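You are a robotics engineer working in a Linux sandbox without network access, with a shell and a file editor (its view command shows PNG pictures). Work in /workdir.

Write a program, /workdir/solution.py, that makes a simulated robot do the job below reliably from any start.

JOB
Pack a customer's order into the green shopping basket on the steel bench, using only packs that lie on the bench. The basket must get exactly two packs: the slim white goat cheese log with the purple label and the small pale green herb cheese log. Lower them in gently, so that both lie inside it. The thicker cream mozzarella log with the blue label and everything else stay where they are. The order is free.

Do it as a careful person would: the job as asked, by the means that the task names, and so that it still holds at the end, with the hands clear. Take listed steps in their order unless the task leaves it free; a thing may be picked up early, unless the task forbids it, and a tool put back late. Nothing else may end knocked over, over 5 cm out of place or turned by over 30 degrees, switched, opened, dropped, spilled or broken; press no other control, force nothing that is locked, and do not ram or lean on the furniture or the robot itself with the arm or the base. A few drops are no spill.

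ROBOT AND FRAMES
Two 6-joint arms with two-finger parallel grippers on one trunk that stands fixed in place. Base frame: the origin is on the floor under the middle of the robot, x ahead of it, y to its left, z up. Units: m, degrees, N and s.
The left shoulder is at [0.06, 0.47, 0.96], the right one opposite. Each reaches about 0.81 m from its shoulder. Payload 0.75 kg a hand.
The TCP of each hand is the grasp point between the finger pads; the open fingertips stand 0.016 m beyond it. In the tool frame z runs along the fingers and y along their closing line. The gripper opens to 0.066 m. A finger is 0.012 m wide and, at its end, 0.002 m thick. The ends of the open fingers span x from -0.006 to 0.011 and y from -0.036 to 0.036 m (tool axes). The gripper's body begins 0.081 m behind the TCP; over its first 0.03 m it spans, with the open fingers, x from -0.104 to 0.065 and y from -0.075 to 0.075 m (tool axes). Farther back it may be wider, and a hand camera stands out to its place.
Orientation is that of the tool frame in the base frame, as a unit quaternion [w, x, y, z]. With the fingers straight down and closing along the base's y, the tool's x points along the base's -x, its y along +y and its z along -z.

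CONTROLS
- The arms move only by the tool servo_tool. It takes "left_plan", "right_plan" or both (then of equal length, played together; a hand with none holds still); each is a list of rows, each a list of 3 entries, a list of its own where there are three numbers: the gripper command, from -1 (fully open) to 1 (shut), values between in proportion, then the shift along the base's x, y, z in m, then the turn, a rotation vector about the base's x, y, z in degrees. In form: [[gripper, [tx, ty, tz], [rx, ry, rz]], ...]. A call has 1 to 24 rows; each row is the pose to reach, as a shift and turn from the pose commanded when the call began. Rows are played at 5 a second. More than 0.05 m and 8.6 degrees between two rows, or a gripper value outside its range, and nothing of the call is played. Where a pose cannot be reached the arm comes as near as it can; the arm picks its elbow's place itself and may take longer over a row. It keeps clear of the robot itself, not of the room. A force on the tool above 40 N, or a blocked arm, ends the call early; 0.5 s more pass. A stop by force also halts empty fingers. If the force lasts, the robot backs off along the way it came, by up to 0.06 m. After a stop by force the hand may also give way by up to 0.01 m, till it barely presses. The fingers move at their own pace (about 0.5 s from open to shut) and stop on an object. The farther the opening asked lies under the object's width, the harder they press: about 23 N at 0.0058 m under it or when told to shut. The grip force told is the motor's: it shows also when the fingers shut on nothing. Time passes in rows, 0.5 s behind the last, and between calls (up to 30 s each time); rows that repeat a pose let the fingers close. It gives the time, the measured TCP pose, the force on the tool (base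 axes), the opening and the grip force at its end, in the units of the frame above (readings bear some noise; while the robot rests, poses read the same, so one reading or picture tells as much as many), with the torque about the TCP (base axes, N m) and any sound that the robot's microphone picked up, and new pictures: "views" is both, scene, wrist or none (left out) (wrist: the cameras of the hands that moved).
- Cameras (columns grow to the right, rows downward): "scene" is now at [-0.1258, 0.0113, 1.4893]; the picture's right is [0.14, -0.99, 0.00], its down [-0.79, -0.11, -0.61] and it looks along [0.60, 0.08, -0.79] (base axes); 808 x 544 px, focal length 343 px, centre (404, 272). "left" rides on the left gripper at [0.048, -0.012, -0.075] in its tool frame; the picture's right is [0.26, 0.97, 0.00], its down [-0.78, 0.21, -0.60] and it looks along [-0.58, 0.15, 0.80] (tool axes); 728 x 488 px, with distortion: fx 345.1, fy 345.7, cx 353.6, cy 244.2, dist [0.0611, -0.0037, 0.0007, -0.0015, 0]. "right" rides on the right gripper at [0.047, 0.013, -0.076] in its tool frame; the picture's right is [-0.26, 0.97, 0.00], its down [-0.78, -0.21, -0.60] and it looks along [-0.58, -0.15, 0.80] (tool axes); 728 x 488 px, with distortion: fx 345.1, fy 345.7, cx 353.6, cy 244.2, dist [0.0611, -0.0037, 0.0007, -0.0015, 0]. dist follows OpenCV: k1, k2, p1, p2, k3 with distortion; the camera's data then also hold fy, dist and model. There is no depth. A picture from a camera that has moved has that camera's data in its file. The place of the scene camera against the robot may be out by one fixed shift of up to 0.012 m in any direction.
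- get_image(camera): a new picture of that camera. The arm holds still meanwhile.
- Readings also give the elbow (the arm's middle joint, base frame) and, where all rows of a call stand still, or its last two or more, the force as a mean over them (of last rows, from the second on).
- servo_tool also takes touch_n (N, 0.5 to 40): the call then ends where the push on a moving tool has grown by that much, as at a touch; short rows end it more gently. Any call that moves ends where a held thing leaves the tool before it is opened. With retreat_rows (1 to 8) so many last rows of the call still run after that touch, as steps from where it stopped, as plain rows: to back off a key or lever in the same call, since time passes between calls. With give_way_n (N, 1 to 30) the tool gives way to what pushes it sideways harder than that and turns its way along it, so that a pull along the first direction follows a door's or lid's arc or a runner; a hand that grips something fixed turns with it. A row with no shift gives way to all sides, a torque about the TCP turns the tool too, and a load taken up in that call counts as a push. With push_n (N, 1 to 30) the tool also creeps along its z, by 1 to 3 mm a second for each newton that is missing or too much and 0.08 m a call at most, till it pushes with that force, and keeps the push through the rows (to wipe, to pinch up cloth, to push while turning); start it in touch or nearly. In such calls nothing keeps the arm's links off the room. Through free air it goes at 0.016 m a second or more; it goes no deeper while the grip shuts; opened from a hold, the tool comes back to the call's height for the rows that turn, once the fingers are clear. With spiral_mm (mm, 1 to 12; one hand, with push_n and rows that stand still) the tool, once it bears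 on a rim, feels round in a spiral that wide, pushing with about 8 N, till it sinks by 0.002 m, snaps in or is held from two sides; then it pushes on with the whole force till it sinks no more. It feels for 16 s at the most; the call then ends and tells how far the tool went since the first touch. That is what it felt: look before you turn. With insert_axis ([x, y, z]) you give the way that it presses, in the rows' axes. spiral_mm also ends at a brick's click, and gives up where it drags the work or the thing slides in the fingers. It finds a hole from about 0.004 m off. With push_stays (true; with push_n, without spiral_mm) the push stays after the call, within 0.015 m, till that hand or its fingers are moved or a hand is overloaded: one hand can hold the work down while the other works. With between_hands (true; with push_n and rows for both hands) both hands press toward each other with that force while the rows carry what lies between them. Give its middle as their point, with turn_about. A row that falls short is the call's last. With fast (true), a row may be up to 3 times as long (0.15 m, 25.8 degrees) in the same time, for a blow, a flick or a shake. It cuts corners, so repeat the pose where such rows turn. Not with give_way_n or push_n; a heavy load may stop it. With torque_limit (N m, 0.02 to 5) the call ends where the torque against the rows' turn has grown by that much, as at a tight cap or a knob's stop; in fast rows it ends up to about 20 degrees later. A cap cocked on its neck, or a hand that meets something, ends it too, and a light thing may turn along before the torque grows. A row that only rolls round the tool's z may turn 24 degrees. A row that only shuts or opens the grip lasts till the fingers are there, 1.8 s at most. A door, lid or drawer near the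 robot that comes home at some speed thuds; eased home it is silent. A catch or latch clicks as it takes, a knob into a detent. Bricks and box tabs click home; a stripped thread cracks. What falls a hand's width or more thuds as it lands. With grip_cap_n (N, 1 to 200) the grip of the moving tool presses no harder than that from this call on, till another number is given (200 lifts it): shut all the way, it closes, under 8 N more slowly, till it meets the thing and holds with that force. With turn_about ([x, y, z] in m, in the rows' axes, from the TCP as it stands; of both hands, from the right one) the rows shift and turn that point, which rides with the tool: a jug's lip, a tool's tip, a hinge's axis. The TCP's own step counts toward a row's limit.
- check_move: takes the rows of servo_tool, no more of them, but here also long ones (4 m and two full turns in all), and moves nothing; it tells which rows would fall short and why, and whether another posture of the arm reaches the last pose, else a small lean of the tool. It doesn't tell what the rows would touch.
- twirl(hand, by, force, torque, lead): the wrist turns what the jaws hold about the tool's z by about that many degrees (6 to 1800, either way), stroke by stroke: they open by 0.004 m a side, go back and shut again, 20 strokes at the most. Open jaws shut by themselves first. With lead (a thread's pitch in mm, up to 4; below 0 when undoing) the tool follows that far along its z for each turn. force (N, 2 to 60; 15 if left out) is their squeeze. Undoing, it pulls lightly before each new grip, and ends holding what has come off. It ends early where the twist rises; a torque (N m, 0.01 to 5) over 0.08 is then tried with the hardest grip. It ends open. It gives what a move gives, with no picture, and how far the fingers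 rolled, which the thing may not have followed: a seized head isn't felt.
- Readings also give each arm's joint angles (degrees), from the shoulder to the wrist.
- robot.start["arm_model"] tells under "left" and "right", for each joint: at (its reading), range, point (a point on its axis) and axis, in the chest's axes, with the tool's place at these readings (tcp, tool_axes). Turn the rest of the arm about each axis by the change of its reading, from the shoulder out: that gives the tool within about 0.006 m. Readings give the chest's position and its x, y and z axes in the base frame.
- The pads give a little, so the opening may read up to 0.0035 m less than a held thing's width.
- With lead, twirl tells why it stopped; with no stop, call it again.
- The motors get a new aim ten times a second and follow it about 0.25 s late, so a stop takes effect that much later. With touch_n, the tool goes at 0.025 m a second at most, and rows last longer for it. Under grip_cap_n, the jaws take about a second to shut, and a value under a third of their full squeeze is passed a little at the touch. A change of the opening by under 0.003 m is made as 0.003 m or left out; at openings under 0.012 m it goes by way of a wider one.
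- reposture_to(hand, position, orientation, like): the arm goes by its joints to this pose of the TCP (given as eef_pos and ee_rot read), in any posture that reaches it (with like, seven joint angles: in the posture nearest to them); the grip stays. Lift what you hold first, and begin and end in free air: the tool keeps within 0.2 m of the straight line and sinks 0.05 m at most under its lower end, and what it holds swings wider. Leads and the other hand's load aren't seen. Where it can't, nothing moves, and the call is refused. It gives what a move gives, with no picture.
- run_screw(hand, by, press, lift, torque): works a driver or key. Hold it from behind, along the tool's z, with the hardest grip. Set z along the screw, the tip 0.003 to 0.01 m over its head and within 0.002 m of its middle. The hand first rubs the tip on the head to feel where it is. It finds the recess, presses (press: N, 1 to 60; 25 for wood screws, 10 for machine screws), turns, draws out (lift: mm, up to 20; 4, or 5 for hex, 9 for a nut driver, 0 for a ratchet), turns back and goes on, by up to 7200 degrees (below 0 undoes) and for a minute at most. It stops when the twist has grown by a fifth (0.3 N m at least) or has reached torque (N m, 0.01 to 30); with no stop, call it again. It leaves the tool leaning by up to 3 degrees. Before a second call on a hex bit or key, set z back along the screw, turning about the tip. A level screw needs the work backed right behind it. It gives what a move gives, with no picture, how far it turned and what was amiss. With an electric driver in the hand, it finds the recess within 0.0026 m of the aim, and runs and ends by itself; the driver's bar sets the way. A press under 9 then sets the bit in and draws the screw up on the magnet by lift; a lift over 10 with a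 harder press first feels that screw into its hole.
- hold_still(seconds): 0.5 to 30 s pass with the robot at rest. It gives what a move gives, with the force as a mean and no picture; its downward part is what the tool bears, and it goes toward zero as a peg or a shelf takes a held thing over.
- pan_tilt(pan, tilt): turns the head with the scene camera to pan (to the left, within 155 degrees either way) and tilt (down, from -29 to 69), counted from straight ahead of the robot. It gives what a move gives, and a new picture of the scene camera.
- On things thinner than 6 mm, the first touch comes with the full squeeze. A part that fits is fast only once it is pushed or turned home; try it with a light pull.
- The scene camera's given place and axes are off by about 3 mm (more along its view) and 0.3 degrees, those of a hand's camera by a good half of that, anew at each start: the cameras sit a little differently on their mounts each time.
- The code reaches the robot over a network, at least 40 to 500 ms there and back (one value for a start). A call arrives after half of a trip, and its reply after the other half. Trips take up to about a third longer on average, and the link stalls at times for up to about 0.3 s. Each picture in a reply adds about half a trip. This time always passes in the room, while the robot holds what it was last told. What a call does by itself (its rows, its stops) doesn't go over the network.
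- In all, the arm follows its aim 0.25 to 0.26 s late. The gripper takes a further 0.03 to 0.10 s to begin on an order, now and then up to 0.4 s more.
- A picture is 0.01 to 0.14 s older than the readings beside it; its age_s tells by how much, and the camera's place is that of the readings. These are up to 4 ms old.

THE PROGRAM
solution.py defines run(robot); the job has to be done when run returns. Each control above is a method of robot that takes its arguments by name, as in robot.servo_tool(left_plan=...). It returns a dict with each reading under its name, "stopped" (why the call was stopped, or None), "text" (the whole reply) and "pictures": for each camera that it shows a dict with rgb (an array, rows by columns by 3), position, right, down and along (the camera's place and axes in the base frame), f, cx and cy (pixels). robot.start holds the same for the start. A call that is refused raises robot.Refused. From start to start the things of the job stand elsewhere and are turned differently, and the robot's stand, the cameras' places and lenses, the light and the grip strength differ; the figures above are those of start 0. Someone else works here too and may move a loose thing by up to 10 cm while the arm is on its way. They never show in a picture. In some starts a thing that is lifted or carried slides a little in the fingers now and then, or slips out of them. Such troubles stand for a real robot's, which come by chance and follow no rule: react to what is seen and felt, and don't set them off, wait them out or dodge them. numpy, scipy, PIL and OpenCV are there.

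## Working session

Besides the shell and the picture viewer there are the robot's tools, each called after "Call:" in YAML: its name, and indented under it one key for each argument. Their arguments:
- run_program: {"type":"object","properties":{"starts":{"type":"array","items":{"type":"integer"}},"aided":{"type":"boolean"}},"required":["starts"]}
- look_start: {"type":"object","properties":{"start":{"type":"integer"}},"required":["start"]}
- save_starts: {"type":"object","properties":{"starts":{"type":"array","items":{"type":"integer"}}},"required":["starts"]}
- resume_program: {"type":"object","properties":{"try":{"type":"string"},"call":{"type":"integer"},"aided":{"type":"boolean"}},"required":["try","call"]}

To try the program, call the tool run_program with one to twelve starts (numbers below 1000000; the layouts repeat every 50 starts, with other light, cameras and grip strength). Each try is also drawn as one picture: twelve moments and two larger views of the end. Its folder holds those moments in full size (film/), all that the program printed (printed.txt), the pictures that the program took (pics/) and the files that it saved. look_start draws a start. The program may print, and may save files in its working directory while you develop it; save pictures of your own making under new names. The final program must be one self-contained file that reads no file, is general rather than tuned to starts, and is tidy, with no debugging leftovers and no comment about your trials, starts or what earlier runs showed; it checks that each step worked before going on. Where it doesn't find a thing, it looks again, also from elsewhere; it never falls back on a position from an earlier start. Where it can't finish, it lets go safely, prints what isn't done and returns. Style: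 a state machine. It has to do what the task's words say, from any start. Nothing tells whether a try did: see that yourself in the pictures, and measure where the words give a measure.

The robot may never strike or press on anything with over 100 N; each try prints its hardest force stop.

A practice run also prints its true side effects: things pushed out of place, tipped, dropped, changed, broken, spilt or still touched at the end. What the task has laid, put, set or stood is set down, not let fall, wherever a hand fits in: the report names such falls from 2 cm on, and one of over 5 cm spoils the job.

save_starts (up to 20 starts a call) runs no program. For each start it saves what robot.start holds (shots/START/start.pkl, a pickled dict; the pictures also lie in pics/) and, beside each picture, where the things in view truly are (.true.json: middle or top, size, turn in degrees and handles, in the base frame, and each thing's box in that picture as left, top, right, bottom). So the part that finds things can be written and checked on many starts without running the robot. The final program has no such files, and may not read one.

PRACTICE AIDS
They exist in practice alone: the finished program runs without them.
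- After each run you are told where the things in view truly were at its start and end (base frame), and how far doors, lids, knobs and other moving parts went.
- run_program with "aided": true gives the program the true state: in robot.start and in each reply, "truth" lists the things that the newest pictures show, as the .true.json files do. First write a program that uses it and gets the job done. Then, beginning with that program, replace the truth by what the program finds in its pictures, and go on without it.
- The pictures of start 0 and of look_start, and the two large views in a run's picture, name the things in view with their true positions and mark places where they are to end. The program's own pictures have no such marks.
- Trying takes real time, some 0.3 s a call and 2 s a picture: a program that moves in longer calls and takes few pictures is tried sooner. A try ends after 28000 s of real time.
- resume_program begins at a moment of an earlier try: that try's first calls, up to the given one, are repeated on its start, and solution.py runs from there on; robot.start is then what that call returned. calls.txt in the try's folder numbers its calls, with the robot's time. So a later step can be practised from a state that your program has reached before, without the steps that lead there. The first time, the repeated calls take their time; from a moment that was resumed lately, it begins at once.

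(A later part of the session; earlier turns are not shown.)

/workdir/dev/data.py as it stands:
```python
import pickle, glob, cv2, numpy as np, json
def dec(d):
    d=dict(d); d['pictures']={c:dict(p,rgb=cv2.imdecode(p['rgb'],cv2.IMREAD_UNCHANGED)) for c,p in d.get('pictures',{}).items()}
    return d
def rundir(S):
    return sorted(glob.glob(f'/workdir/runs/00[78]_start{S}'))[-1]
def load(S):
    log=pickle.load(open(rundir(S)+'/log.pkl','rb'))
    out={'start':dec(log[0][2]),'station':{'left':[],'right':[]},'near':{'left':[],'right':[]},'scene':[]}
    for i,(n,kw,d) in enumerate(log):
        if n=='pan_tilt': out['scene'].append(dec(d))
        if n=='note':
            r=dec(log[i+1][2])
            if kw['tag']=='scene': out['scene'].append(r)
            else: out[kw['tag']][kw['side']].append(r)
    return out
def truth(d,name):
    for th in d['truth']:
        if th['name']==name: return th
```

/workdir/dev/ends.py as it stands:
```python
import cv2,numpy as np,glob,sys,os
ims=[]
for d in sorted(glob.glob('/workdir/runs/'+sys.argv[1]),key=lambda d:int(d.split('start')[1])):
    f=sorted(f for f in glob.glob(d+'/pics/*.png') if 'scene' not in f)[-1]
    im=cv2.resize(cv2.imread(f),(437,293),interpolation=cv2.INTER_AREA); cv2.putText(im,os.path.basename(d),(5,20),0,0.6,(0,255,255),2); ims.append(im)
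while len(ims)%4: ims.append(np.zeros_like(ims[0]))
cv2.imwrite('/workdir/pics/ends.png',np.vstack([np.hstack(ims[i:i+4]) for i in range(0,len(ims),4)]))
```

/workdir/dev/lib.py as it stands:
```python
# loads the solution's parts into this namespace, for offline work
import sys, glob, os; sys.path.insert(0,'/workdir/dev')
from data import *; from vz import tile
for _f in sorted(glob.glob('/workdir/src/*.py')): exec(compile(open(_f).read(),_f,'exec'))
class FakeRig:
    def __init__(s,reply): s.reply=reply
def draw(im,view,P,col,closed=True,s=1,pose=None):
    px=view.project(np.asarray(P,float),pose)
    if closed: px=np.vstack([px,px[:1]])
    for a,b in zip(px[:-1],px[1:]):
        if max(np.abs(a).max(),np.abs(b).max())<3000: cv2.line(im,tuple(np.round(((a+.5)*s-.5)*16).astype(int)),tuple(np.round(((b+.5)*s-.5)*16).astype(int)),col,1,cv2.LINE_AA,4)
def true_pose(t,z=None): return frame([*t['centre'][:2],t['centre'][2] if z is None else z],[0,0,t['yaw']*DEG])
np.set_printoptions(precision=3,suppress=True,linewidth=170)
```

View /workdir/pics/moved.png

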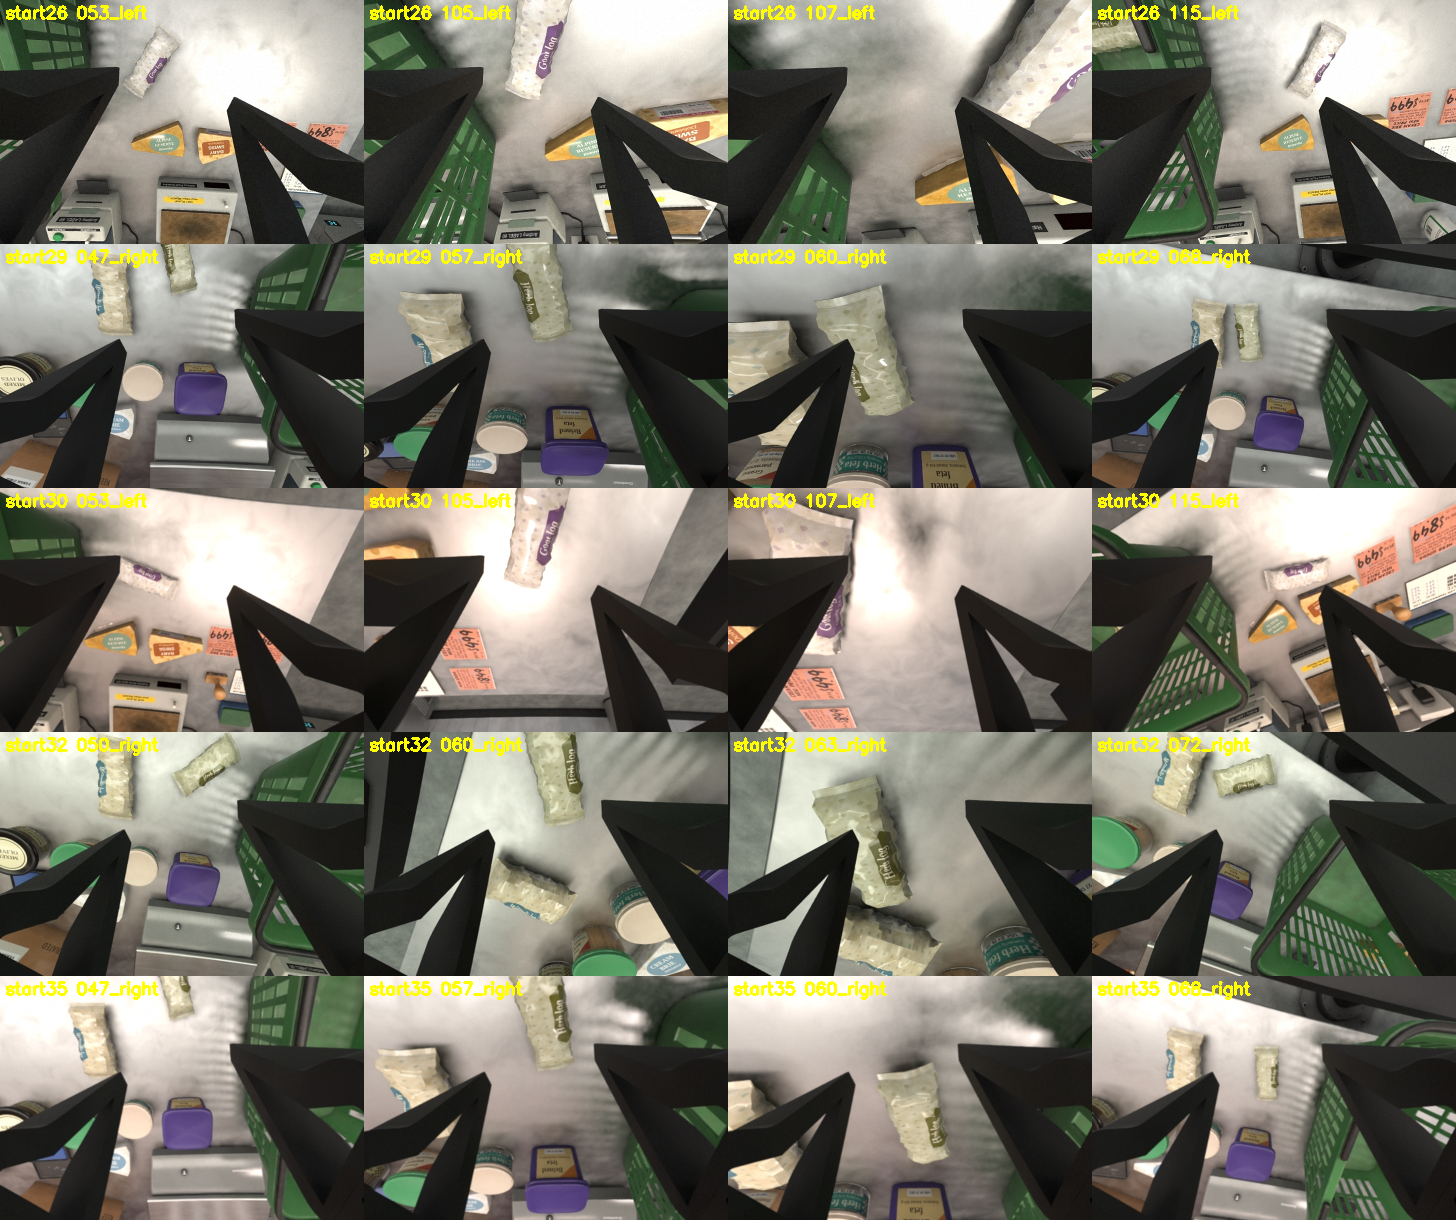

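Call:
run_program:
  starts: [40,41,42,43,44,45,46,47,48,49]
  aided: false

```text
start 40: the program ran to its end; ended at 209 s after 117 calls; force stops 0; side effects: none; picture: runs/026_start40/film.png
truly, at the start (base frame, m): goat log pack middle [0.378, 0.424, 0.821], turned 142.0 degrees; shopping basket middle [0.42, -0.02, 0.915], turned -90.0 degrees; herb log pack middle [0.414, -0.358, 0.821], turned -13.0 degrees; shopping basket right handle middle [0.421, -0.182, 1.034], turned to 90.0 degrees (shut 90.0, open -12.0); mozzarella log pack middle [0.39, -0.49, 0.825], turned 0.0 degrees; shopping basket left handle middle [0.421, 0.142, 1.034], turned to 90.0 degrees (shut 90.0, open -12.0); tub lid middle [0.57, -0.43, 0.851], turned -90.0 degrees; tub lid middle [0.58, -0.56, 0.86], turned -80.0 degrees; tub lid middle [0.575, -0.3, 0.885], turned -90.0 degrees; herb feta tub middle [0.57, -0.43, 0.826], turned -90.0 degrees; grated parmesan tub middle [0.58, -0.56, 0.831], turned -80.0 degrees; spare price tag middle [0.56, 0.52, 0.801], turned -90.0 degrees
truly, at the end (base frame, m): goat log pack middle [0.412, 0.043, 0.825], turned 135.0 degrees; shopping basket middle [0.42, -0.02, 0.915], turned -90.0 degrees; herb log pack middle [0.415, -0.09, 0.825], turned 125.0 degrees; mozzarella log pack middle [0.39, -0.49, 0.825], turned 0.0 degrees; shopping basket right handle middle [0.421, -0.182, 1.034], turned to 90.0 degrees (shut 90.0, open -12.0)
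truly, parts that move: shopping basket right handle turns from 90 (shut) to -12 (open) degrees: 90 at the start, 90 to 90 on the way, 90 at the end; shopping basket left handle turns from 90 (shut) to -12 (open) degrees: 90 at the start, 90 to 90 on the way, 90 at the end; deli scale tare button slides from 0 (shut) to 2 (open) mm: -0 at the start, -0 to -0 on the way, -0 at the end; sealer switch turns from -22 (shut) to 22 (open) degrees: -22 at the start, -22 to -22 on the way, -22 at the end; print button slides from 0 (shut) to 3 (open) mm: -0 at the start, -0 to -0 on the way, -0 at the end; printer switch turns from -22 (shut) to 22 (open) degrees: -22 at the start, -22 to -22 on the way, -22 at the end

start 41: the program ran to its end; ended at 227 s after 117 calls; force stops 0; side effects: none; picture: runs/026_start41/film.png
truly, at the start (base frame, m): goat log pack middle [0.414, 0.367, 0.821], turned -13.0 degrees; shopping basket middle [0.42, -0.02, 0.915], turned -90.0 degrees; herb log pack middle [0.469, -0.366, 0.821], turned -101.0 degrees; shopping basket right handle middle [0.421, -0.182, 1.034], turned to 90.0 degrees (shut 90.0, open -12.0); mozzarella log pack middle [0.39, -0.49, 0.825], turned 0.0 degrees; shopping basket left handle middle [0.421, 0.142, 1.034], turned to 90.0 degrees (shut 90.0, open -12.0); tub lid middle [0.57, -0.43, 0.851], turned -90.0 degrees; tub lid middle [0.58, -0.56, 0.86], turned -80.0 degrees; tub lid middle [0.575, -0.3, 0.885], turned -90.0 degrees; herb feta tub middle [0.57, -0.43, 0.826], turned -90.0 degrees; grated parmesan tub middle [0.58, -0.56, 0.831], turned -80.0 degrees; spare price tag middle [0.56, 0.52, 0.801], turned -90.0 degrees
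truly, at the end (base frame, m): goat log pack middle [0.409, 0.049, 0.825], turned -92.0 degrees; shopping basket middle [0.42, -0.02, 0.915], turned -90.0 degrees; herb log pack middle [0.403, -0.097, 0.825], turned 179.0 degrees; mozzarella log pack middle [0.39, -0.49, 0.825], turned 0.0 degrees; shopping basket right handle middle [0.421, -0.182, 1.034], turned to 90.0 degrees (shut 90.0, open -12.0)
truly, parts that move: shopping basket right handle turns from 90 (shut) to -12 (open) degrees: 90 at the start, 90 to 90 on the way, 90 at the end; shopping basket left handle turns from 90 (shut) to -12 (open) degrees: 90 at the start, 90 to 90 on the way, 90 at the end; deli scale tare button slides from 0 (shut) to 2 (open) mm: -0 at the start, -0 to -0 on the way, -0 at the end; sealer switch turns from -22 (shut) to 22 (open) degrees: -22 at the start, -22 to -22 on the way, -22 at the end; print button slides from 0 (shut) to 3 (open) mm: -0 at the start, -0 to -0 on the way, -0 at the end

start 42: the program ran to its end; ended at 272 s after 131 calls; force stops 0; side effects: none; picture: runs/026_start42/film.png
truly, at the start (base frame, m): goat log pack middle [0.424, 0.334, 0.821], turned -160.0 degrees; shopping basket middle [0.42, -0.07, 0.915], turned -90.0 degrees; herb log pack middle [0.297, -0.342, 0.821], turned 162.0 degrees; shopping basket right handle middle [0.421, -0.232, 1.034], turned to 90.0 degrees (shut 90.0, open -12.0); mozzarella log pack middle [0.39, -0.54, 0.825], turned 0.0 degrees; tub lid middle [0.575, -0.35, 0.885], turned -90.0 degrees; tub lid middle [0.57, -0.48, 0.851], turned -90.0 degrees; shopping basket left handle middle [0.421, 0.092, 1.034], turned to 90.0 degrees (shut 90.0, open -12.0); herb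 feta tub middle [0.57, -0.48, 0.826], turned -90.0 degrees; tub lid middle [0.58, -0.61, 0.86], turned -80.0 degrees; expired brined feta tub middle [0.575, -0.35, 0.843], turned -90.0 degrees; spare price tag middle [0.56, 0.47, 0.801], turned -90.0 degrees
truly, at the end (base frame, m): goat log pack middle [0.403, 0.021, 0.825], turned -179.0 degrees; shopping basket middle [0.42, -0.07, 0.915], turned -90.0 degrees; herb log pack middle [0.42, -0.134, 0.825], turned 139.0 degrees; mozzarella log pack middle [0.39, -0.54, 0.825], turned 0.0 degrees; shopping basket right handle middle [0.421, -0.232, 1.034], turned to 90.0 degrees (shut 90.0, open -12.0)
truly, parts that move: shopping basket right handle turns from 90 (shut) to -12 (open) degrees: 90 at the start, 90 to 90 on the way, 90 at the end; shopping basket left handle turns from 90 (shut) to -12 (open) degrees: 90 at the start, 90 to 90 on the way, 90 at the end; deli scale tare button slides from 0 (shut) to 2 (open) mm: -0 at the start, -0 to -0 on the way, -0 at the end; sealer switch turns from -22 (shut) to 22 (open) degrees: -22 at the start, -22 to -22 on the way, -22 at the end; print button slides from 0 (shut) to 3 (open) mm: -0 at the start, -0 to -0 on the way, -0 at the end
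Setback: the herb cheese log isn't under the hand.

start 43: the program ran to its end; ended at 295 s after 172 calls; force stops 0; side effects: none; picture: runs/026_start43/film.png
truly, at the start (base frame, m): goat log pack middle [0.35, 0.407, 0.821], turned 140.0 degrees; shopping basket middle [0.47, -0.02, 0.915], turned -90.0 degrees; herb log pack middle [0.479, -0.377, 0.821], turned -56.0 degrees; shopping basket right handle middle [0.471, -0.182, 1.034], turned to 90.0 degrees (shut 90.0, open -12.0); mozzarella log pack middle [0.44, -0.49, 0.825], turned 0.0 degrees; shopping basket left handle middle [0.471, 0.142, 1.034], turned to 90.0 degrees (shut 90.0, open -12.0); tub lid middle [0.62, -0.43, 0.851], turned -90.0 degrees
truly, at the end (base frame, m): goat log pack middle [0.455, 0.06, 0.825], turned 136.0 degrees; shopping basket middle [0.47, -0.02, 0.915], turned -90.0 degrees; herb log pack middle [0.455, -0.098, 0.825], turned -3.0 degrees; mozzarella log pack middle [0.44, -0.49, 0.825], turned 0.0 degrees
truly, parts that move: shopping basket right handle turns from 90 (shut) to -12 (open) degrees: 90 at the start, 90 to 90 on the way, 90 at the end; shopping basket left handle turns from 90 (shut) to -12 (open) degrees: 90 at the start, 90 to 90 on the way, 90 at the end; sealer switch turns from -22 (shut) to 22 (open) degrees: -22 at the start, -22 to -22 on the way, -22 at the end; deli scale tare button slides from 0 (shut) to 2 (open) mm: -0 at the start, -0 to -0 on the way, -0 at the end; print button slides from 0 (shut) to 3 (open) mm: -0 at the start, -0 to -0 on the way, -0 at the end
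Setback: a move stopped in row 4 (left hand): the held thing left the tool; the commanded pose is now the measured one.
Setback: a move stopped in row 6 (left hand): the held thing left the tool; the commanded pose is now the measured one.

start 44: the program ran to its end; ended at 231 s after 117 calls; force stops 0; side effects: none; picture: runs/026_start44/film.png
truly, at the start (base frame, m): goat log pack middle [0.362, 0.46, 0.821], turned -126.0 degrees; shopping basket middle [0.42, 0.03, 0.915], turned -90.0 degrees; herb log pack middle [0.405, -0.357, 0.821], turned -8.0 degrees; shopping basket left handle middle [0.421, 0.192, 1.034], turned to 90.0 degrees (shut 90.0, open -12.0); mozzarella log pack middle [0.39, -0.44, 0.825], turned 0.0 degrees; shopping basket right handle middle [0.421, -0.132, 1.034], turned to 90.0 degrees (shut 90.0, open -12.0); tub lid middle [0.58, -0.51, 0.86], turned -80.0 degrees; tub lid middle [0.57, -0.38, 0.851], turned -90.0 degrees; grated parmesan tub middle [0.58, -0.51, 0.831], turned -80.0 degrees; herb feta tub middle [0.57, -0.38, 0.826], turned -90.0 degrees; tub lid middle [0.57, -0.65, 0.858], turned -90.0 degrees; fresh cut baby swiss wedge middle [0.578, 0.441, 0.818], turned -80.0 degrees; tub lid middle [0.575, -0.25, 0.885], turned -90.0 degrees
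truly, at the end (base frame, m): goat log pack middle [0.413, 0.097, 0.825], turned 135.0 degrees; shopping basket middle [0.42, 0.03, 0.915], turned -90.0 degrees; herb log pack middle [0.412, -0.045, 0.825], turned -40.0 degrees; mozzarella log pack middle [0.39, -0.44, 0.825], turned 0.0 degrees; shopping basket left handle middle [0.421, 0.192, 1.034], turned to 90.0 degrees (shut 90.0, open -12.0)
truly, parts that move: shopping basket left handle turns from 90 (shut) to -12 (open) degrees: 90 at the start, 90 to 90 on the way, 90 at the end; shopping basket right handle turns from 90 (shut) to -12 (open) degrees: 90 at the start, 90 to 90 on the way, 90 at the end; deli scale tare button slides from 0 (shut) to 2 (open) mm: -0 at the start, -0 to -0 on the way, -0 at the end; sealer switch turns from -22 (shut) to 22 (open) degrees: -22 at the start, -22 to -22 on the way, -22 at the end; print button slides from 0 (shut) to 3 (open) mm: -0 at the start, -0 to -0 on the way, -0 at the end; printer switch turns from -22 (shut) to 22 (open) degrees: -22 at the start, -22 to -22 on the way, -22 at the end

start 45: the program ran to its end; ended at 291 s after 148 calls; force stops 0; side effects: none; picture: runs/026_start45/film.png
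truly, at the start (base frame, m): goat log pack middle [0.272, 0.312, 0.821], turned -67.0 degrees; shopping basket middle [0.42, -0.02, 0.915], turned -90.0 degrees; herb log pack middle [0.296, -0.326, 0.821], turned -42.0 degrees; shopping basket right handle middle [0.421, -0.182, 1.034], turned to 90.0 degrees (shut 90.0, open -12.0); mozzarella log pack middle [0.39, -0.49, 0.825], turned 0.0 degrees; shopping basket left handle middle [0.421, 0.142, 1.034], turned to 90.0 degrees (shut 90.0, open -12.0); tub lid middle [0.57, -0.43, 0.851], turned -90.0 degrees; tub lid middle [0.58, -0.56, 0.86], turned -80.0 degrees; tub lid middle [0.575, -0.3, 0.885], turned -90.0 degrees; herb feta tub middle [0.57, -0.43, 0.826], turned -90.0 degrees; grated parmesan tub middle [0.58, -0.56, 0.831], turned -80.0 degrees; spare price tag middle [0.56, 0.52, 0.801], turned -90.0 degrees; fresh cut baby swiss wedge middle [0.578, 0.391, 0.818], turned -80.0 degrees
truly, at the end (base frame, m): goat log pack middle [0.415, 0.039, 0.825], turned -128.0 degrees; shopping basket middle [0.42, -0.02, 0.915], turned -90.0 degrees; herb log pack middle [0.405, -0.103, 0.825], turned 44.0 degrees; mozzarella log pack middle [0.39, -0.49, 0.825], turned 0.0 degrees; shopping basket right handle middle [0.421, -0.182, 1.034], turned to 90.0 degrees (shut 90.0, open -12.0)
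truly, parts that move: shopping basket right handle turns from 90 (shut) to -12 (open) degrees: 90 at the start, 90 to 90 on the way, 90 at the end; shopping basket left handle turns from 90 (shut) to -12 (open) degrees: 90 at the start, 90 to 90 on the way, 90 at the end; deli scale tare button slides from 0 (shut) to 2 (open) mm: -0 at the start, -0 to -0 on the way, -0 at the end; sealer switch turns from -22 (shut) to 22 (open) degrees: -22 at the start, -22 to -22 on the way, -22 at the end; print button slides from 0 (shut) to 3 (open) mm: -0 at the start, -0 to -0 on the way, -0 at the end; printer switch turns from -22 (shut) to 22 (open) degrees: -22 at the start, -22 to -22 on the way, -22 at the end
Setback: a move stopped in row 6 (left hand): the held thing left the tool; the commanded pose is now the measured one.

start 46: the program ran to its end; ended at 423 s after 212 calls; force stops 0; side effects: none; picture: runs/026_start46/film.png
truly, at the start (base frame, m): goat log pack middle [0.394, 0.293, 0.821], turned 15.0 degrees; shopping basket middle [0.454, -0.028, 0.915], turned 178.0 degrees; herb log pack middle [0.35, -0.361, 0.821], turned 45.0 degrees; mozzarella log pack middle [0.44, -0.49, 0.825], turned 0.0 degrees; tub lid middle [0.62, -0.43, 0.851], turned -90.0 degrees; tub lid middle [0.63, -0.56, 0.86], turned -80.0 degrees
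truly, at the end (base frame, m): goat log pack middle [0.374, 0.004, 0.825], turned 88.0 degrees; shopping basket middle [0.454, -0.028, 0.915], turned 178.0 degrees; herb log pack middle [0.448, -0.043, 0.825], turned 75.0 degrees; mozzarella log pack middle [0.44, -0.49, 0.825], turned 0.0 degrees
truly, parts that move: shopping basket right handle turns from 90 (shut) to -12 (open) degrees: 90 at the start, 90 to 90 on the way, 90 at the end; shopping basket left handle turns from 90 (shut) to -12 (open) degrees: 90 at the start, 90 to 90 on the way, 90 at the end; sealer switch turns from -22 (shut) to 22 (open) degrees: -22 at the start, -22 to -22 on the way, -22 at the end; deli scale tare button slides from 0 (shut) to 2 (open) mm: -0 at the start, -0 to -0 on the way, -0 at the end
Setback: a move stopped in row 6 (right hand): the held thing left the tool; the commanded pose is now the measured one.
Setback: a move stopped in row 6 (right hand): the held thing left the tool; the commanded pose is now the measured one.
Setback: the goat cheese log isn't where it was.
Setback: the goat cheese log isn't where it was.

start 47: the program ran to its end; ended at 245 s after 117 calls; force stops 0; side effects: none; picture: runs/026_start47/film.png
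truly, at the start (base frame, m): goat log pack middle [0.363, 0.235, 0.821], turned -122.0 degrees; shopping basket middle [0.42, -0.07, 0.915], turned -90.0 degrees; herb log pack middle [0.357, -0.356, 0.821], turned 173.0 degrees; shopping basket right handle middle [0.421, -0.232, 1.034], turned to 90.0 degrees (shut 90.0, open -12.0); mozzarella log pack middle [0.39, -0.54, 0.825], turned 0.0 degrees; tub lid middle [0.575, -0.35, 0.885], turned -90.0 degrees; tub lid middle [0.57, -0.48, 0.851], turned -90.0 degrees; shopping basket left handle middle [0.421, 0.092, 1.034], turned to 90.0 degrees (shut 90.0, open -12.0); herb feta tub middle [0.57, -0.48, 0.826], turned -90.0 degrees; tub lid middle [0.58, -0.61, 0.86], turned -80.0 degrees; expired brined feta tub middle [0.575, -0.35, 0.843], turned -90.0 degrees; spare price tag middle [0.56, 0.47, 0.801], turned -90.0 degrees
truly, at the end (base frame, m): goat log pack middle [0.408, 0.019, 0.825], turned -179.0 degrees; shopping basket middle [0.42, -0.07, 0.915], turned -90.0 degrees; herb log pack middle [0.405, -0.148, 0.825], turned -51.0 degrees; mozzarella log pack middle [0.39, -0.54, 0.825], turned 0.0 degrees; shopping basket right handle middle [0.421, -0.232, 1.034], turned to 90.0 degrees (shut 90.0, open -12.0)
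truly, parts that move: shopping basket right handle turns from 90 (shut) to -12 (open) degrees: 90 at the start, 90 to 90 on the way, 90 at the end; shopping basket left handle turns from 90 (shut) to -12 (open) degrees: 90 at the start, 90 to 90 on the way, 90 at the end; deli scale tare button slides from 0 (shut) to 2 (open) mm: -0 at the start, -0 to -0 on the way, -0 at the end; sealer switch turns from -22 (shut) to 22 (open) degrees: -22 at the start, -22 to -22 on the way, -22 at the end; printer switch turns from -22 (shut) to 22 (open) degrees: -22 at the start, -22 to -22 on the way, -22 at the end; print button slides from 0 (shut) to 3 (open) mm: -0 at the start, -0 to -0 on the way, -0 at the end

start 48: the program ran to its end; ended at 263 s after 144 calls; force stops 0; side effects: none; picture: runs/026_start48/film.png
truly, at the start (base frame, m): goat log pack middle [0.365, 0.451, 0.821], turned -137.0 degrees; shopping basket middle [0.42, 0.03, 0.915], turned -90.0 degrees; herb log pack middle [0.402, -0.239, 0.821], turned -175.0 degrees; shopping basket left handle middle [0.421, 0.192, 1.034], turned to 90.0 degrees (shut 90.0, open -12.0); mozzarella log pack middle [0.39, -0.44, 0.825], turned 0.0 degrees; shopping basket right handle middle [0.421, -0.132, 1.034], turned to 90.0 degrees (shut 90.0, open -12.0); tub lid middle [0.58, -0.51, 0.86], turned -80.0 degrees; tub lid middle [0.57, -0.38, 0.851], turned -90.0 degrees; grated parmesan tub middle [0.58, -0.51, 0.831], turned -80.0 degrees; herb feta tub middle [0.57, -0.38, 0.826], turned -90.0 degrees; tub lid middle [0.57, -0.65, 0.858], turned -90.0 degrees; fresh cut baby swiss wedge middle [0.578, 0.441, 0.818], turned -80.0 degrees; tub lid middle [0.575, -0.25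, 0.885], turned -90.0 degrees
truly, at the end (base frame, m): goat log pack middle [0.417, 0.102, 0.825], turned -142.0 degrees; shopping basket middle [0.42, 0.03, 0.915], turned -90.0 degrees; herb log pack middle [0.41, -0.046, 0.825], turned -87.0 degrees; mozzarella log pack middle [0.39, -0.44, 0.825], turned 0.0 degrees; shopping basket left handle middle [0.421, 0.192, 1.034], turned to 90.0 degrees (shut 90.0, open -12.0)
truly, parts that move: shopping basket left handle turns from 90 (shut) to -12 (open) degrees: 90 at the start, 90 to 90 on the way, 90 at the end; shopping basket right handle turns from 90 (shut) to -12 (open) degrees: 90 at the start, 90 to 90 on the way, 90 at the end; deli scale tare button slides from 0 (shut) to 2 (open) mm: -0 at the start, -0 to -0 on the way, -0 at the end; sealer switch turns from -22 (shut) to 22 (open) degrees: -22 at the start, -22 to -22 on the way, -22 at the end; print button slides from 0 (shut) to 3 (open) mm: -0 at the start, -0 to -0 on the way, -0 at the end; printer switch turns from -22 (shut) to 22 (open) degrees: -22 at the start, -22 to -22 on the way, -22 at the end
Setback: a move stopped in row 8 (right hand): the held thing left the tool; the commanded pose is now the measured one.

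start 49: the program ran to its end; ended at 203 s after 117 calls; force stops 0; side effects: none; picture: runs/026_start49/film.png
truly, at the start (base frame, m): goat log pack middle [0.402, 0.34, 0.821], turned -16.0 degrees; shopping basket middle [0.42, -0.07, 0.915], turned -90.0 degrees; herb log pack middle [0.459, -0.392, 0.821], turned 117.0 degrees; shopping basket right handle middle [0.421, -0.232, 1.034], turned to 90.0 degrees (shut 90.0, open -12.0); shopping basket left handle middle [0.421, 0.092, 1.034], turned to 90.0 degrees (shut 90.0, open -12.0); spare price tag middle [0.56, 0.47, 0.801], turned -90.0 degrees
truly, at the end (base frame, m): goat log pack middle [0.405, 0.023, 0.825], turned 1.0 degrees; shopping basket middle [0.42, -0.07, 0.915], turned -90.0 degrees; herb log pack middle [0.415, -0.146, 0.825], turned -88.0 degrees; mozzarella log pack middle [0.39, -0.54, 0.825], turned 0.0 degrees; shopping basket right handle middle [0.421, -0.232, 1.034], turned to 90.0 degrees (shut 90.0, open -12.0)
truly, parts that move: shopping basket right handle turns from 90 (shut) to -12 (open) degrees: 90 at the start, 90 to 90 on the way, 90 at the end; shopping basket left handle turns from 90 (shut) to -12 (open) degrees: 90 at the start, 90 to 90 on the way, 90 at the end; deli scale tare button slides from 0 (shut) to 2 (open) mm: -0 at the start, -0 to -0 on the way, -0 at the end; sealer switch turns from -22 (shut) to 22 (open) degrees: -22 at the start, -22 to -22 on the way, -22 at the end; print button slides from 0 (shut) to 3 (open) mm: -0 at the start, -0 to -0 on the way, -0 at the end; printer switch turns from -22 (shut) to 22 (open) degrees: -22 at the start, -22 to -22 on the way, -22 at the end
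```

```bash
cd /workdir && python3 dev/ends.py '026_*' && ls runs/026_start46/pics | grep png | sed -n '21,80p' | sed 's/.png//' | tr '\n' ' '
```

```text
042_left 047_right 051_left 053_scene 057_right 060_right 063_right 071_right 082_right 085_scene 089_right 091_right 095_right 102_right 113_right 117_right 119_scene 123_right 125_right 128_right 135_right 137_right 140_right 141_scene 143_right 144_scene 146_right 151_right 158_right 160_scene 163_left 171_left 174_right 178_left 181_right 185_left 187_scene 190_left 198_left 201_right 205_left 207_scene 210_left 212_left 215_left 222_left 224_left 226_left 227_scene 229_left 230_scene 232_left 237_left 243_left 245_scene 
```

View /workdir/pics/ends.png

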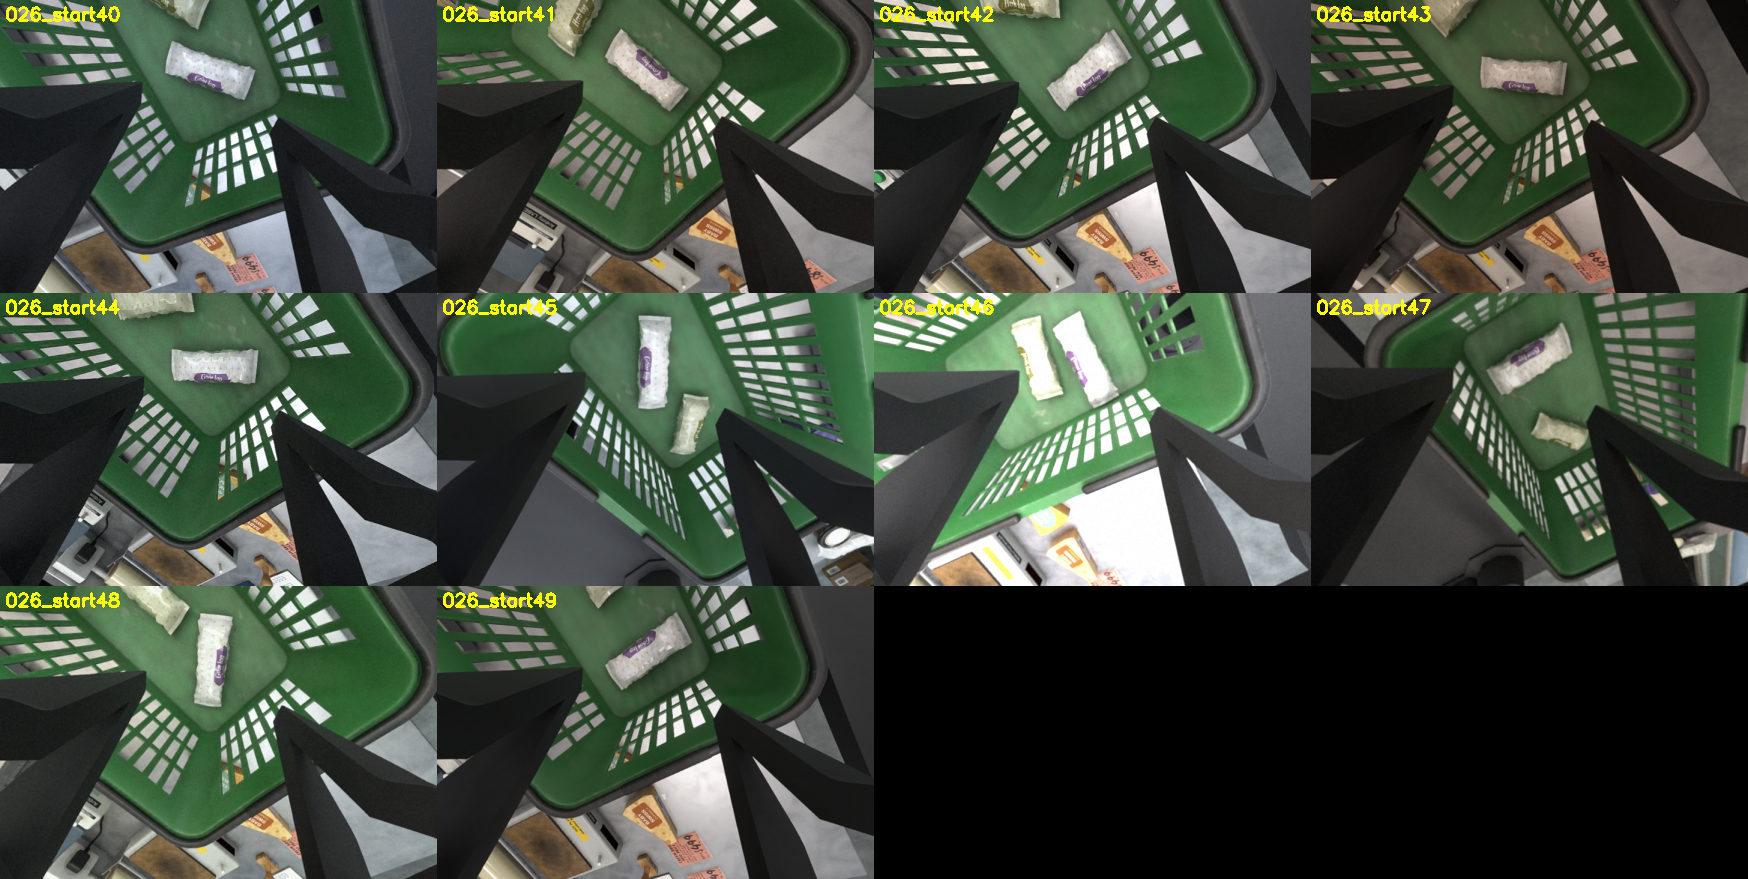

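```bash
cd /workdir && python3 - <<'E'
import cv2,numpy as np
fs='051_left 163_left 171_left 178_left 185_left 190_left 198_left 205_left 210_left 212_left 215_left 222_left'.split()
ims=[]
for f in fs:
    im=cv2.resize(cv2.imread(f'runs/026_start46/pics/{f}.png'),(437,293),interpolation=cv2.INTER_AREA); cv2.putText(im,f,(5,18),0,0.6,(0,0,255),2); ims.append(im)
cv2.imwrite('pics/m46.png',np.vstack([np.hstack(ims[i:i+4]) for i in (0,4,8)]))
E
cmp solution.py runs/026_start46/solution.py && echo same
```

```text
same
```

View /workdir/pics/m46.png

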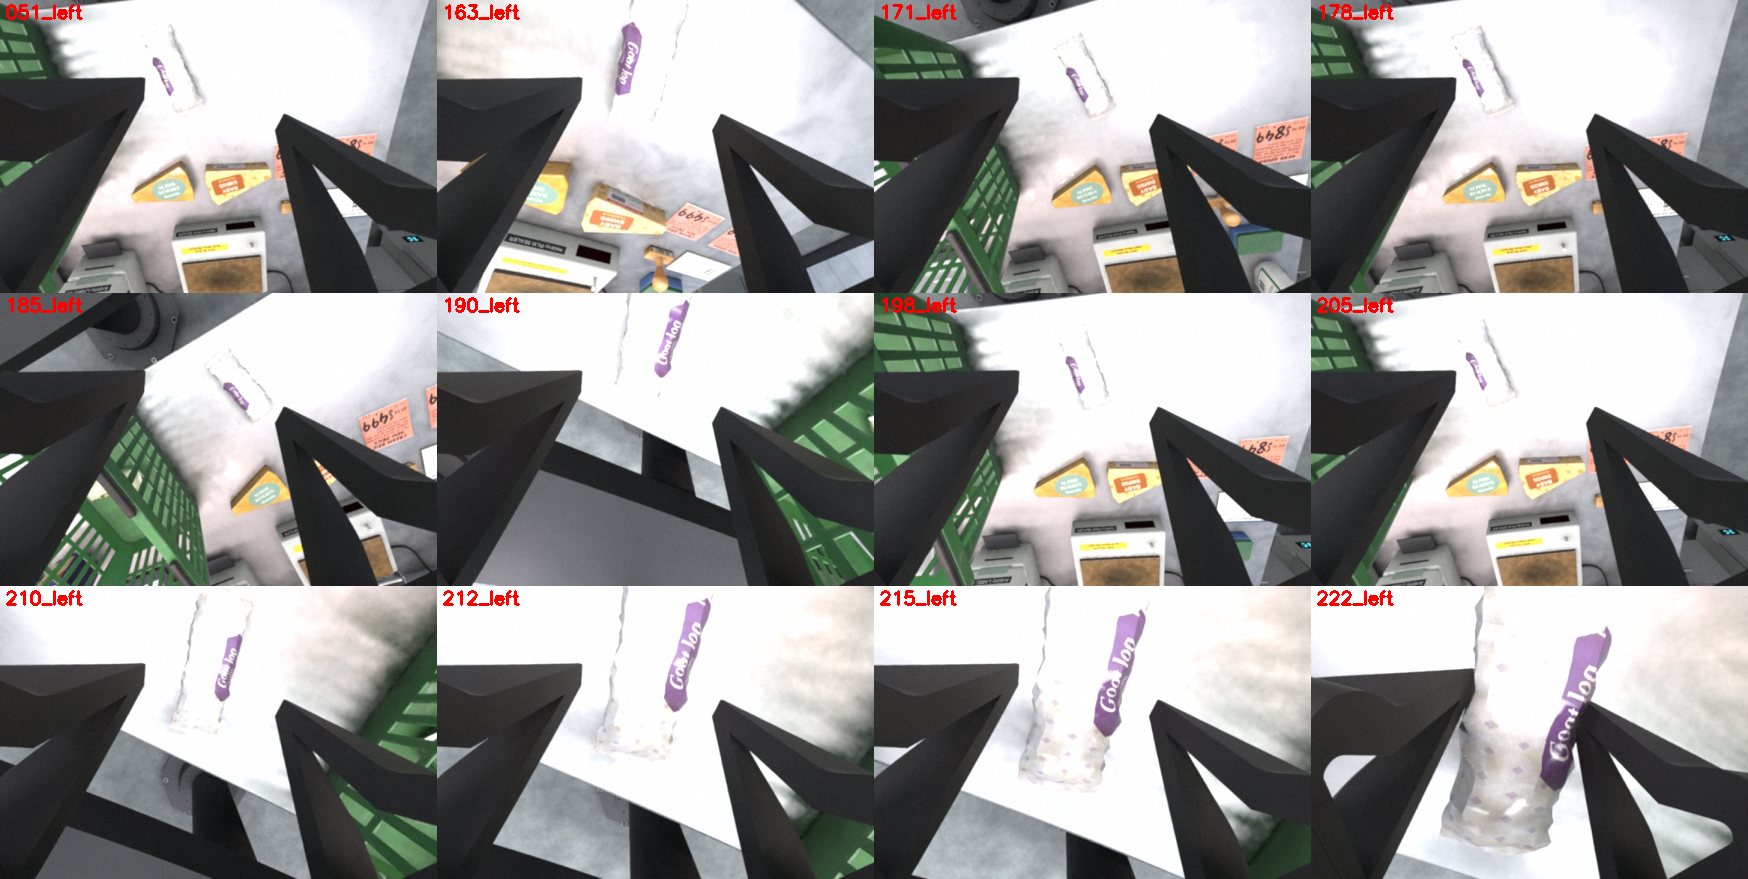

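Call:
save_starts:
  starts: [1000,1001,1002,1003,1004,1005,1006,1007,1008,1009,1010,1011,1012,1013,1014,1015,1016,1017,1018,1019]

```text
shots/1000: start.pkl, pics/000_scene.true.json, pics/000_right.true.json, pics/000_left.true.json
shots/1001: start.pkl, pics/000_scene.true.json, pics/000_right.true.json, pics/000_left.true.json
shots/1002: start.pkl, pics/000_scene.true.json, pics/000_right.true.json, pics/000_left.true.json
shots/1003: start.pkl, pics/000_scene.true.json, pics/000_right.true.json, pics/000_left.true.json
shots/1004: start.pkl, pics/000_scene.true.json, pics/000_right.true.json, pics/000_left.true.json
shots/1005: start.pkl, pics/000_scene.true.json, pics/000_right.true.json, pics/000_left.true.json
shots/1006: start.pkl, pics/000_scene.true.json, pics/000_right.true.json, pics/000_left.true.json
shots/1007: start.pkl, pics/000_scene.true.json, pics/000_right.true.json, pics/000_left.true.json
shots/1008: start.pkl, pics/000_scene.true.json, pics/000_right.true.json, pics/000_left.true.json
shots/1009: start.pkl, pics/000_scene.true.json, pics/000_right.true.json, pics/000_left.true.json
shots/1010: start.pkl, pics/000_scene.true.json, pics/000_right.true.json, pics/000_left.true.json
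shots/1011: start.pkl, pics/000_scene.true.json, pics/000_right.true.json, pics/000_left.true.json
shots/1012: start.pkl, pics/000_scene.true.json, pics/000_right.true.json, pics/000_left.true.json
shots/1013: start.pkl, pics/000_scene.true.json, pics/000_right.true.json, pics/000_left.true.json
shots/1014: start.pkl, pics/000_scene.true.json, pics/000_right.true.json, pics/000_left.true.json
shots/1015: start.pkl, pics/000_scene.true.json, pics/000_right.true.json, pics/000_left.true.json
shots/1016: start.pkl, pics/000_scene.true.json, pics/000_right.true.json, pics/000_left.true.json
shots/1017: start.pkl, pics/000_scene.true.json, pics/000_right.true.json, pics/000_left.true.json
shots/1018: start.pkl, pics/000_scene.true.json, pics/000_right.true.json, pics/000_left.true.json
shots/1019: start.pkl, pics/000_scene.true.json, pics/000_right.true.json, pics/000_left.true.json
```

```bash
cd /workdir && ls shots | tr '\n' ' '; ls shots/1000 shots/1000/pics; cat shots/1000/pics/*left*.true.json | head -c 900; ls dev; cat dev/rl.py
```

```text
0 1 10 1000 1001 1002 1003 1004 1005 1006 1007 1008 1009 1010 1011 1012 1013 1014 1015 1016 1017 1018 1019 11 12 13 14 15 16 17 18 19 2 3 4 5 6 7 8 9 shots/1000:
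pics
start.pkl

shots/1000/pics:
000_left.json
000_left.png
000_left.true.json
000_right.json
000_right.png
000_right.true.json
000_scene.json
000_scene.png
000_scene.true.json
{"time_s": 0.0, "things": [{"name": "goat log pack", "centre": [0.38, 0.35, 0.821], "size": [0.15, 0.05, 0.042], "yaw": -73.0, "tilt": 0, "foot_top_z": [0.8, 0.842], "box": [142, 48, 293, 112]}, {"name": "shopping basket", "centre": [0.528, -0.031, 0.915], "size": [0.43, 0.3, 0.23], "yaw": -179.0, "tilt": 0, "foot_top_z": [0.8, 1.03]}, {"name": "herb log pack", "centre": [0.436, -0.387, 0.821], "size": [0.13, 0.05, 0.042], "yaw": -34.0, "tilt": 0, "foot_top_z": [0.8, 0.842]}, {"name": "mozzarella log pack", "centre": [0.49, -0.49, 0.825], "size": [0.15, 0.064, 0.05], "yaw": 0.0, "tilt": 0, "foot_top_z": [0.8, 0.85]}]}an.py
ba.py
cal_cache.py
data.py
e1.py
e2.py
e3.py
e4.py
ed.py
ends.py
faults.py
kin.py
lib.py
rec.py
rl.py
t_cal.py
t_find.py
t_logs.py
t_plan.py
vz.py
xlib.py
# read a run's log
exec(open('/workdir/dev/lib.py').read())
KN={k.name:k for k in KINDS}; TN={k:k.name.split()[0]+' log pack' for k in KINDS}
class Run:
    def __init__(s,name):
        s.dir=sorted(glob.glob(f'/workdir/runs/{name}'))[-1]; s.log=pickle.load(open(s.dir+'/log.pkl','rb'))
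        s.rig=FakeRig(dec(s.log[0][2])); s.head=Head(s.rig); s.arms={x:Arm(s.rig,x) for x in SIDES}
    def at(s,i):
        n,kw,d=s.log[i]; j=kw.get('_job',{})
        if j: s.head.errors,s.arms['left'].errors,s.arms['right'].errors=j['errors']
        for k in range(i,-1,-1):
            if 'left_eef_pos' in s.log[k][2]: s.rig.reply={**s.rig.reply,**s.log[k][2]}; break
        for a in s.arms.values(): a.reading=a._read()
        return n,kw,d,j
    def view(s,i):
        n,kw,d,j=s.at(i); c,p=next(iter(dec(d)['pictures'].items()))
        if c=='scene': return View(p,s.head)
        v=View(p,s.arms[c],s.arms[c].opening); s.arms[c].reading=v.given@np.linalg.inv(s.arms[c].mount); return v
    def truth(s,i,name):
        for k in range(i,-1,-1):
            for t in s.log[k][2].get('truth') or []:
                if t['name']==name: return dict(t,age=i-k)
    def show(s,a,b):
        for i in range(a,min(b,len(s.log))):
            n,kw,d,j=s.at(i); side=next((k[:-5] for k in kw if k.endswith('_plan')),None)
            if side:
                arm=s.arms[side]; pl=kw[side+'_plan']
                print(i,j['state'][:4],side[0],'rows',len(pl),'d',np.array(pl[-1][1])*1e3,'t %.1f'%d['time'],'pos',origin(arm.pose),'-tgt',None if j['target'] is None else np.round((origin(arm.pose)-origin(j['target']))*1e3,1),'F',d[side+'_wrist_force'],'w',d[side+'_width'],'g',d[side+'_gripper_force'],(d['stopped'] or '')[:150])
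            else: print(i,j['state'][:4],n,{k:v for k,v in kw.items() if k!='_job'})
def inhand(r,a=0,b=999):
    for i in range(a,min(b,len(r.log))):
        n,kw,d,j=r.at(i)
        if n=='get_image' and j['state'] in('LIFT','LOWER','RELEASE','HAND_OVER') and kw['camera']==j['arm']:
            r.view(i); arm=r.arms[j['arm']]; k=KN[j['kind']]; t=r.truth(i,TN[k]); L=arm.pose@j['held']
            print(i,j['state'][:4],j['arm'][0],'held',np.round(origin(j['held'])*1e3),'true-est (tool)',np.round(arm.pose[:3,:3].T@(np.array(t['centre'])-origin(L))*1e3,1),'tilt true %d est %.0f'%(t['tilt'],np.degrees(np.arccos(L[2,2]))),'z %.3f'%t['centre'][2],'age',t['age'],'w',arm.opening,'g',r.rig.reply[arm.side+'_gripper_force'])
```

```bash
cd /workdir && cat > dev/expo.py <<'E'
import cv2,numpy as np,glob,os,sys
rows=[]
for d in glob.glob('/workdir/shots/*')+glob.glob('/workdir/runs/0*_start*'):
    try:
        v=[]
        for c in('left','right','scene'):
            im=cv2.imread(d+f'/pics/000_{c}.png'); g=im.min(-1)
            v+=[(g>=246).mean(), np.percentile(im.mean(-1),90)]
        rows.append((int(os.path.basename(d).split('start')[-1]),*v))
    except Exception as e: pass
rows={r[0]:r for r in rows}
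R=np.array(list(rows.values())); print(len(R),'starts')
for k,n in((1,'left'),(3,'right'),(5,'scene')):
    o=np.argsort(-R[:,k])[:10]; print(n,'blown',' '.join('%d:%.2f'%(R[i,0],R[i,k]) for i in o))
    o=np.argsort(R[:,k+1])[:8]; print(n,'dark ',' '.join('%d:%.0f'%(R[i,0],R[i,k+1]) for i in o))
E
python3 dev/expo.py; cat dev/lib.py; python3 - <<'E'
import cv2,numpy as np
for f in '163_left','190_left':
    im=cv2.imread(f'/workdir/runs/026_start46/pics/{f}.png')
    print(f,[(c,np.bincount(im[:120,250:450,c].ravel(),minlength=256)[244:]) for c in range(3)])
ims=[np.clip((cv2.GaussianBlur(cv2.imread(f'/workdir/runs/026_start46/pics/{f}.png').astype(np.float32),(0,0),0.8)-235)*12.7,0,255).astype(np.uint8) for f in ('163_left','190_left','051_left','205_left')]
cv2.imwrite('/workdir/pics/m46.png',np.vstack([np.hstack(ims[:2]),np.hstack(ims[2:])]))
E
```

```text
110 starts
left blown 46:0.19 21:0.19 68:0.16 1011:0.13 1013:0.11 1001:0.10 31:0.10 63:0.09 29:0.09 39:0.07
left dark  43:158 119:160 0:176 4:177 106:179 52:180 69:186 22:186
right blown 60:0.17 9:0.12 56:0.11 104:0.09 28:0.08 45:0.08 35:0.07 39:0.06 1011:0.06 50:0.05
right dark  41:156 116:159 100:162 23:163 43:170 1016:173 108:175 8:180
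scene blown 117:0.05 51:0.04 6:0.02 63:0.02 39:0.01 1010:0.01 60:0.01 59:0.01 4:0.01 57:0.01
scene dark  116:140 1008:146 52:148 1007:148 3:149 31:149 108:150 119:151
# loads the solution's parts into this namespace, for offline work
import sys, glob, os; sys.path.insert(0,'/workdir/dev')
from data import *; from vz import tile
for _f in sorted(glob.glob('/workdir/src/*.py')): exec(compile(open(_f).read(),_f,'exec'))
class FakeRig:
    def __init__(s,reply): s.reply=reply
def draw(im,view,P,col,closed=True,s=1,pose=None):
    px=view.project(np.asarray(P,float),pose)
    if closed: px=np.vstack([px,px[:1]])
    for a,b in zip(px[:-1],px[1:]):
        if max(np.abs(a).max(),np.abs(b).max())<3000: cv2.line(im,tuple(np.round(((a+.5)*s-.5)*16).astype(int)),tuple(np.round(((b+.5)*s-.5)*16).astype(int)),col,1,cv2.LINE_AA,4)
def true_pose(t,z=None): return frame([*t['centre'][:2],t['centre'][2] if z is None else z],[0,0,t['yaw']*DEG])
np.set_printoptions(precision=3,suppress=True,linewidth=170)
163_left [(0, array([   77,   105,   110,   158,   197,   262,   481,   761,  1442,
        2369,  3130, 11250])), (1, array([  119,   164,   196,   213,   244,   304,   475,   843,  1432,
        2343,  2969, 10656])), (2, array([   66,    86,    89,   134,   169,   247,   425,   857,  1476,
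        2386,  2974, 11369]))]
190_left [(0, array([   44,    48,    57,    57,    60,   137,   332,   764,  1470,
        2481,  3182, 12737])), (1, array([   34,    35,    46,    49,    73,   139,   376,   803,  1579,
        2394,  3260, 12080])), (2, array([   39,    43,    48,    49,    67,   138,   345,   741,  1450,
        2393,  3192, 12582]))][ WARN:0@6.960] global loadsave.cpp:275 findDecoder imread_('/workdir/runs/022_start53/pics/000_left.png'): can't open/read file: check file path/integrity
[ WARN:0@10.964] global loadsave.cpp:275 findDecoder imread_('/workdir/runs/015_start5/pics/000_left.png'): can't open/read file: check file path/integrity
[ WARN:0@12.134] global loadsave.cpp:275 findDecoder imread_('/workdir/runs/021_start106/pics/000_left.png'): can't open/read file: check file path/integrity
[ WARN:0@12.134] global loadsave.cpp:275 findDecoder imread_('/workdir/runs/020_start103/pics/000_left.png'): can't open/read file: check file path/integrity
```

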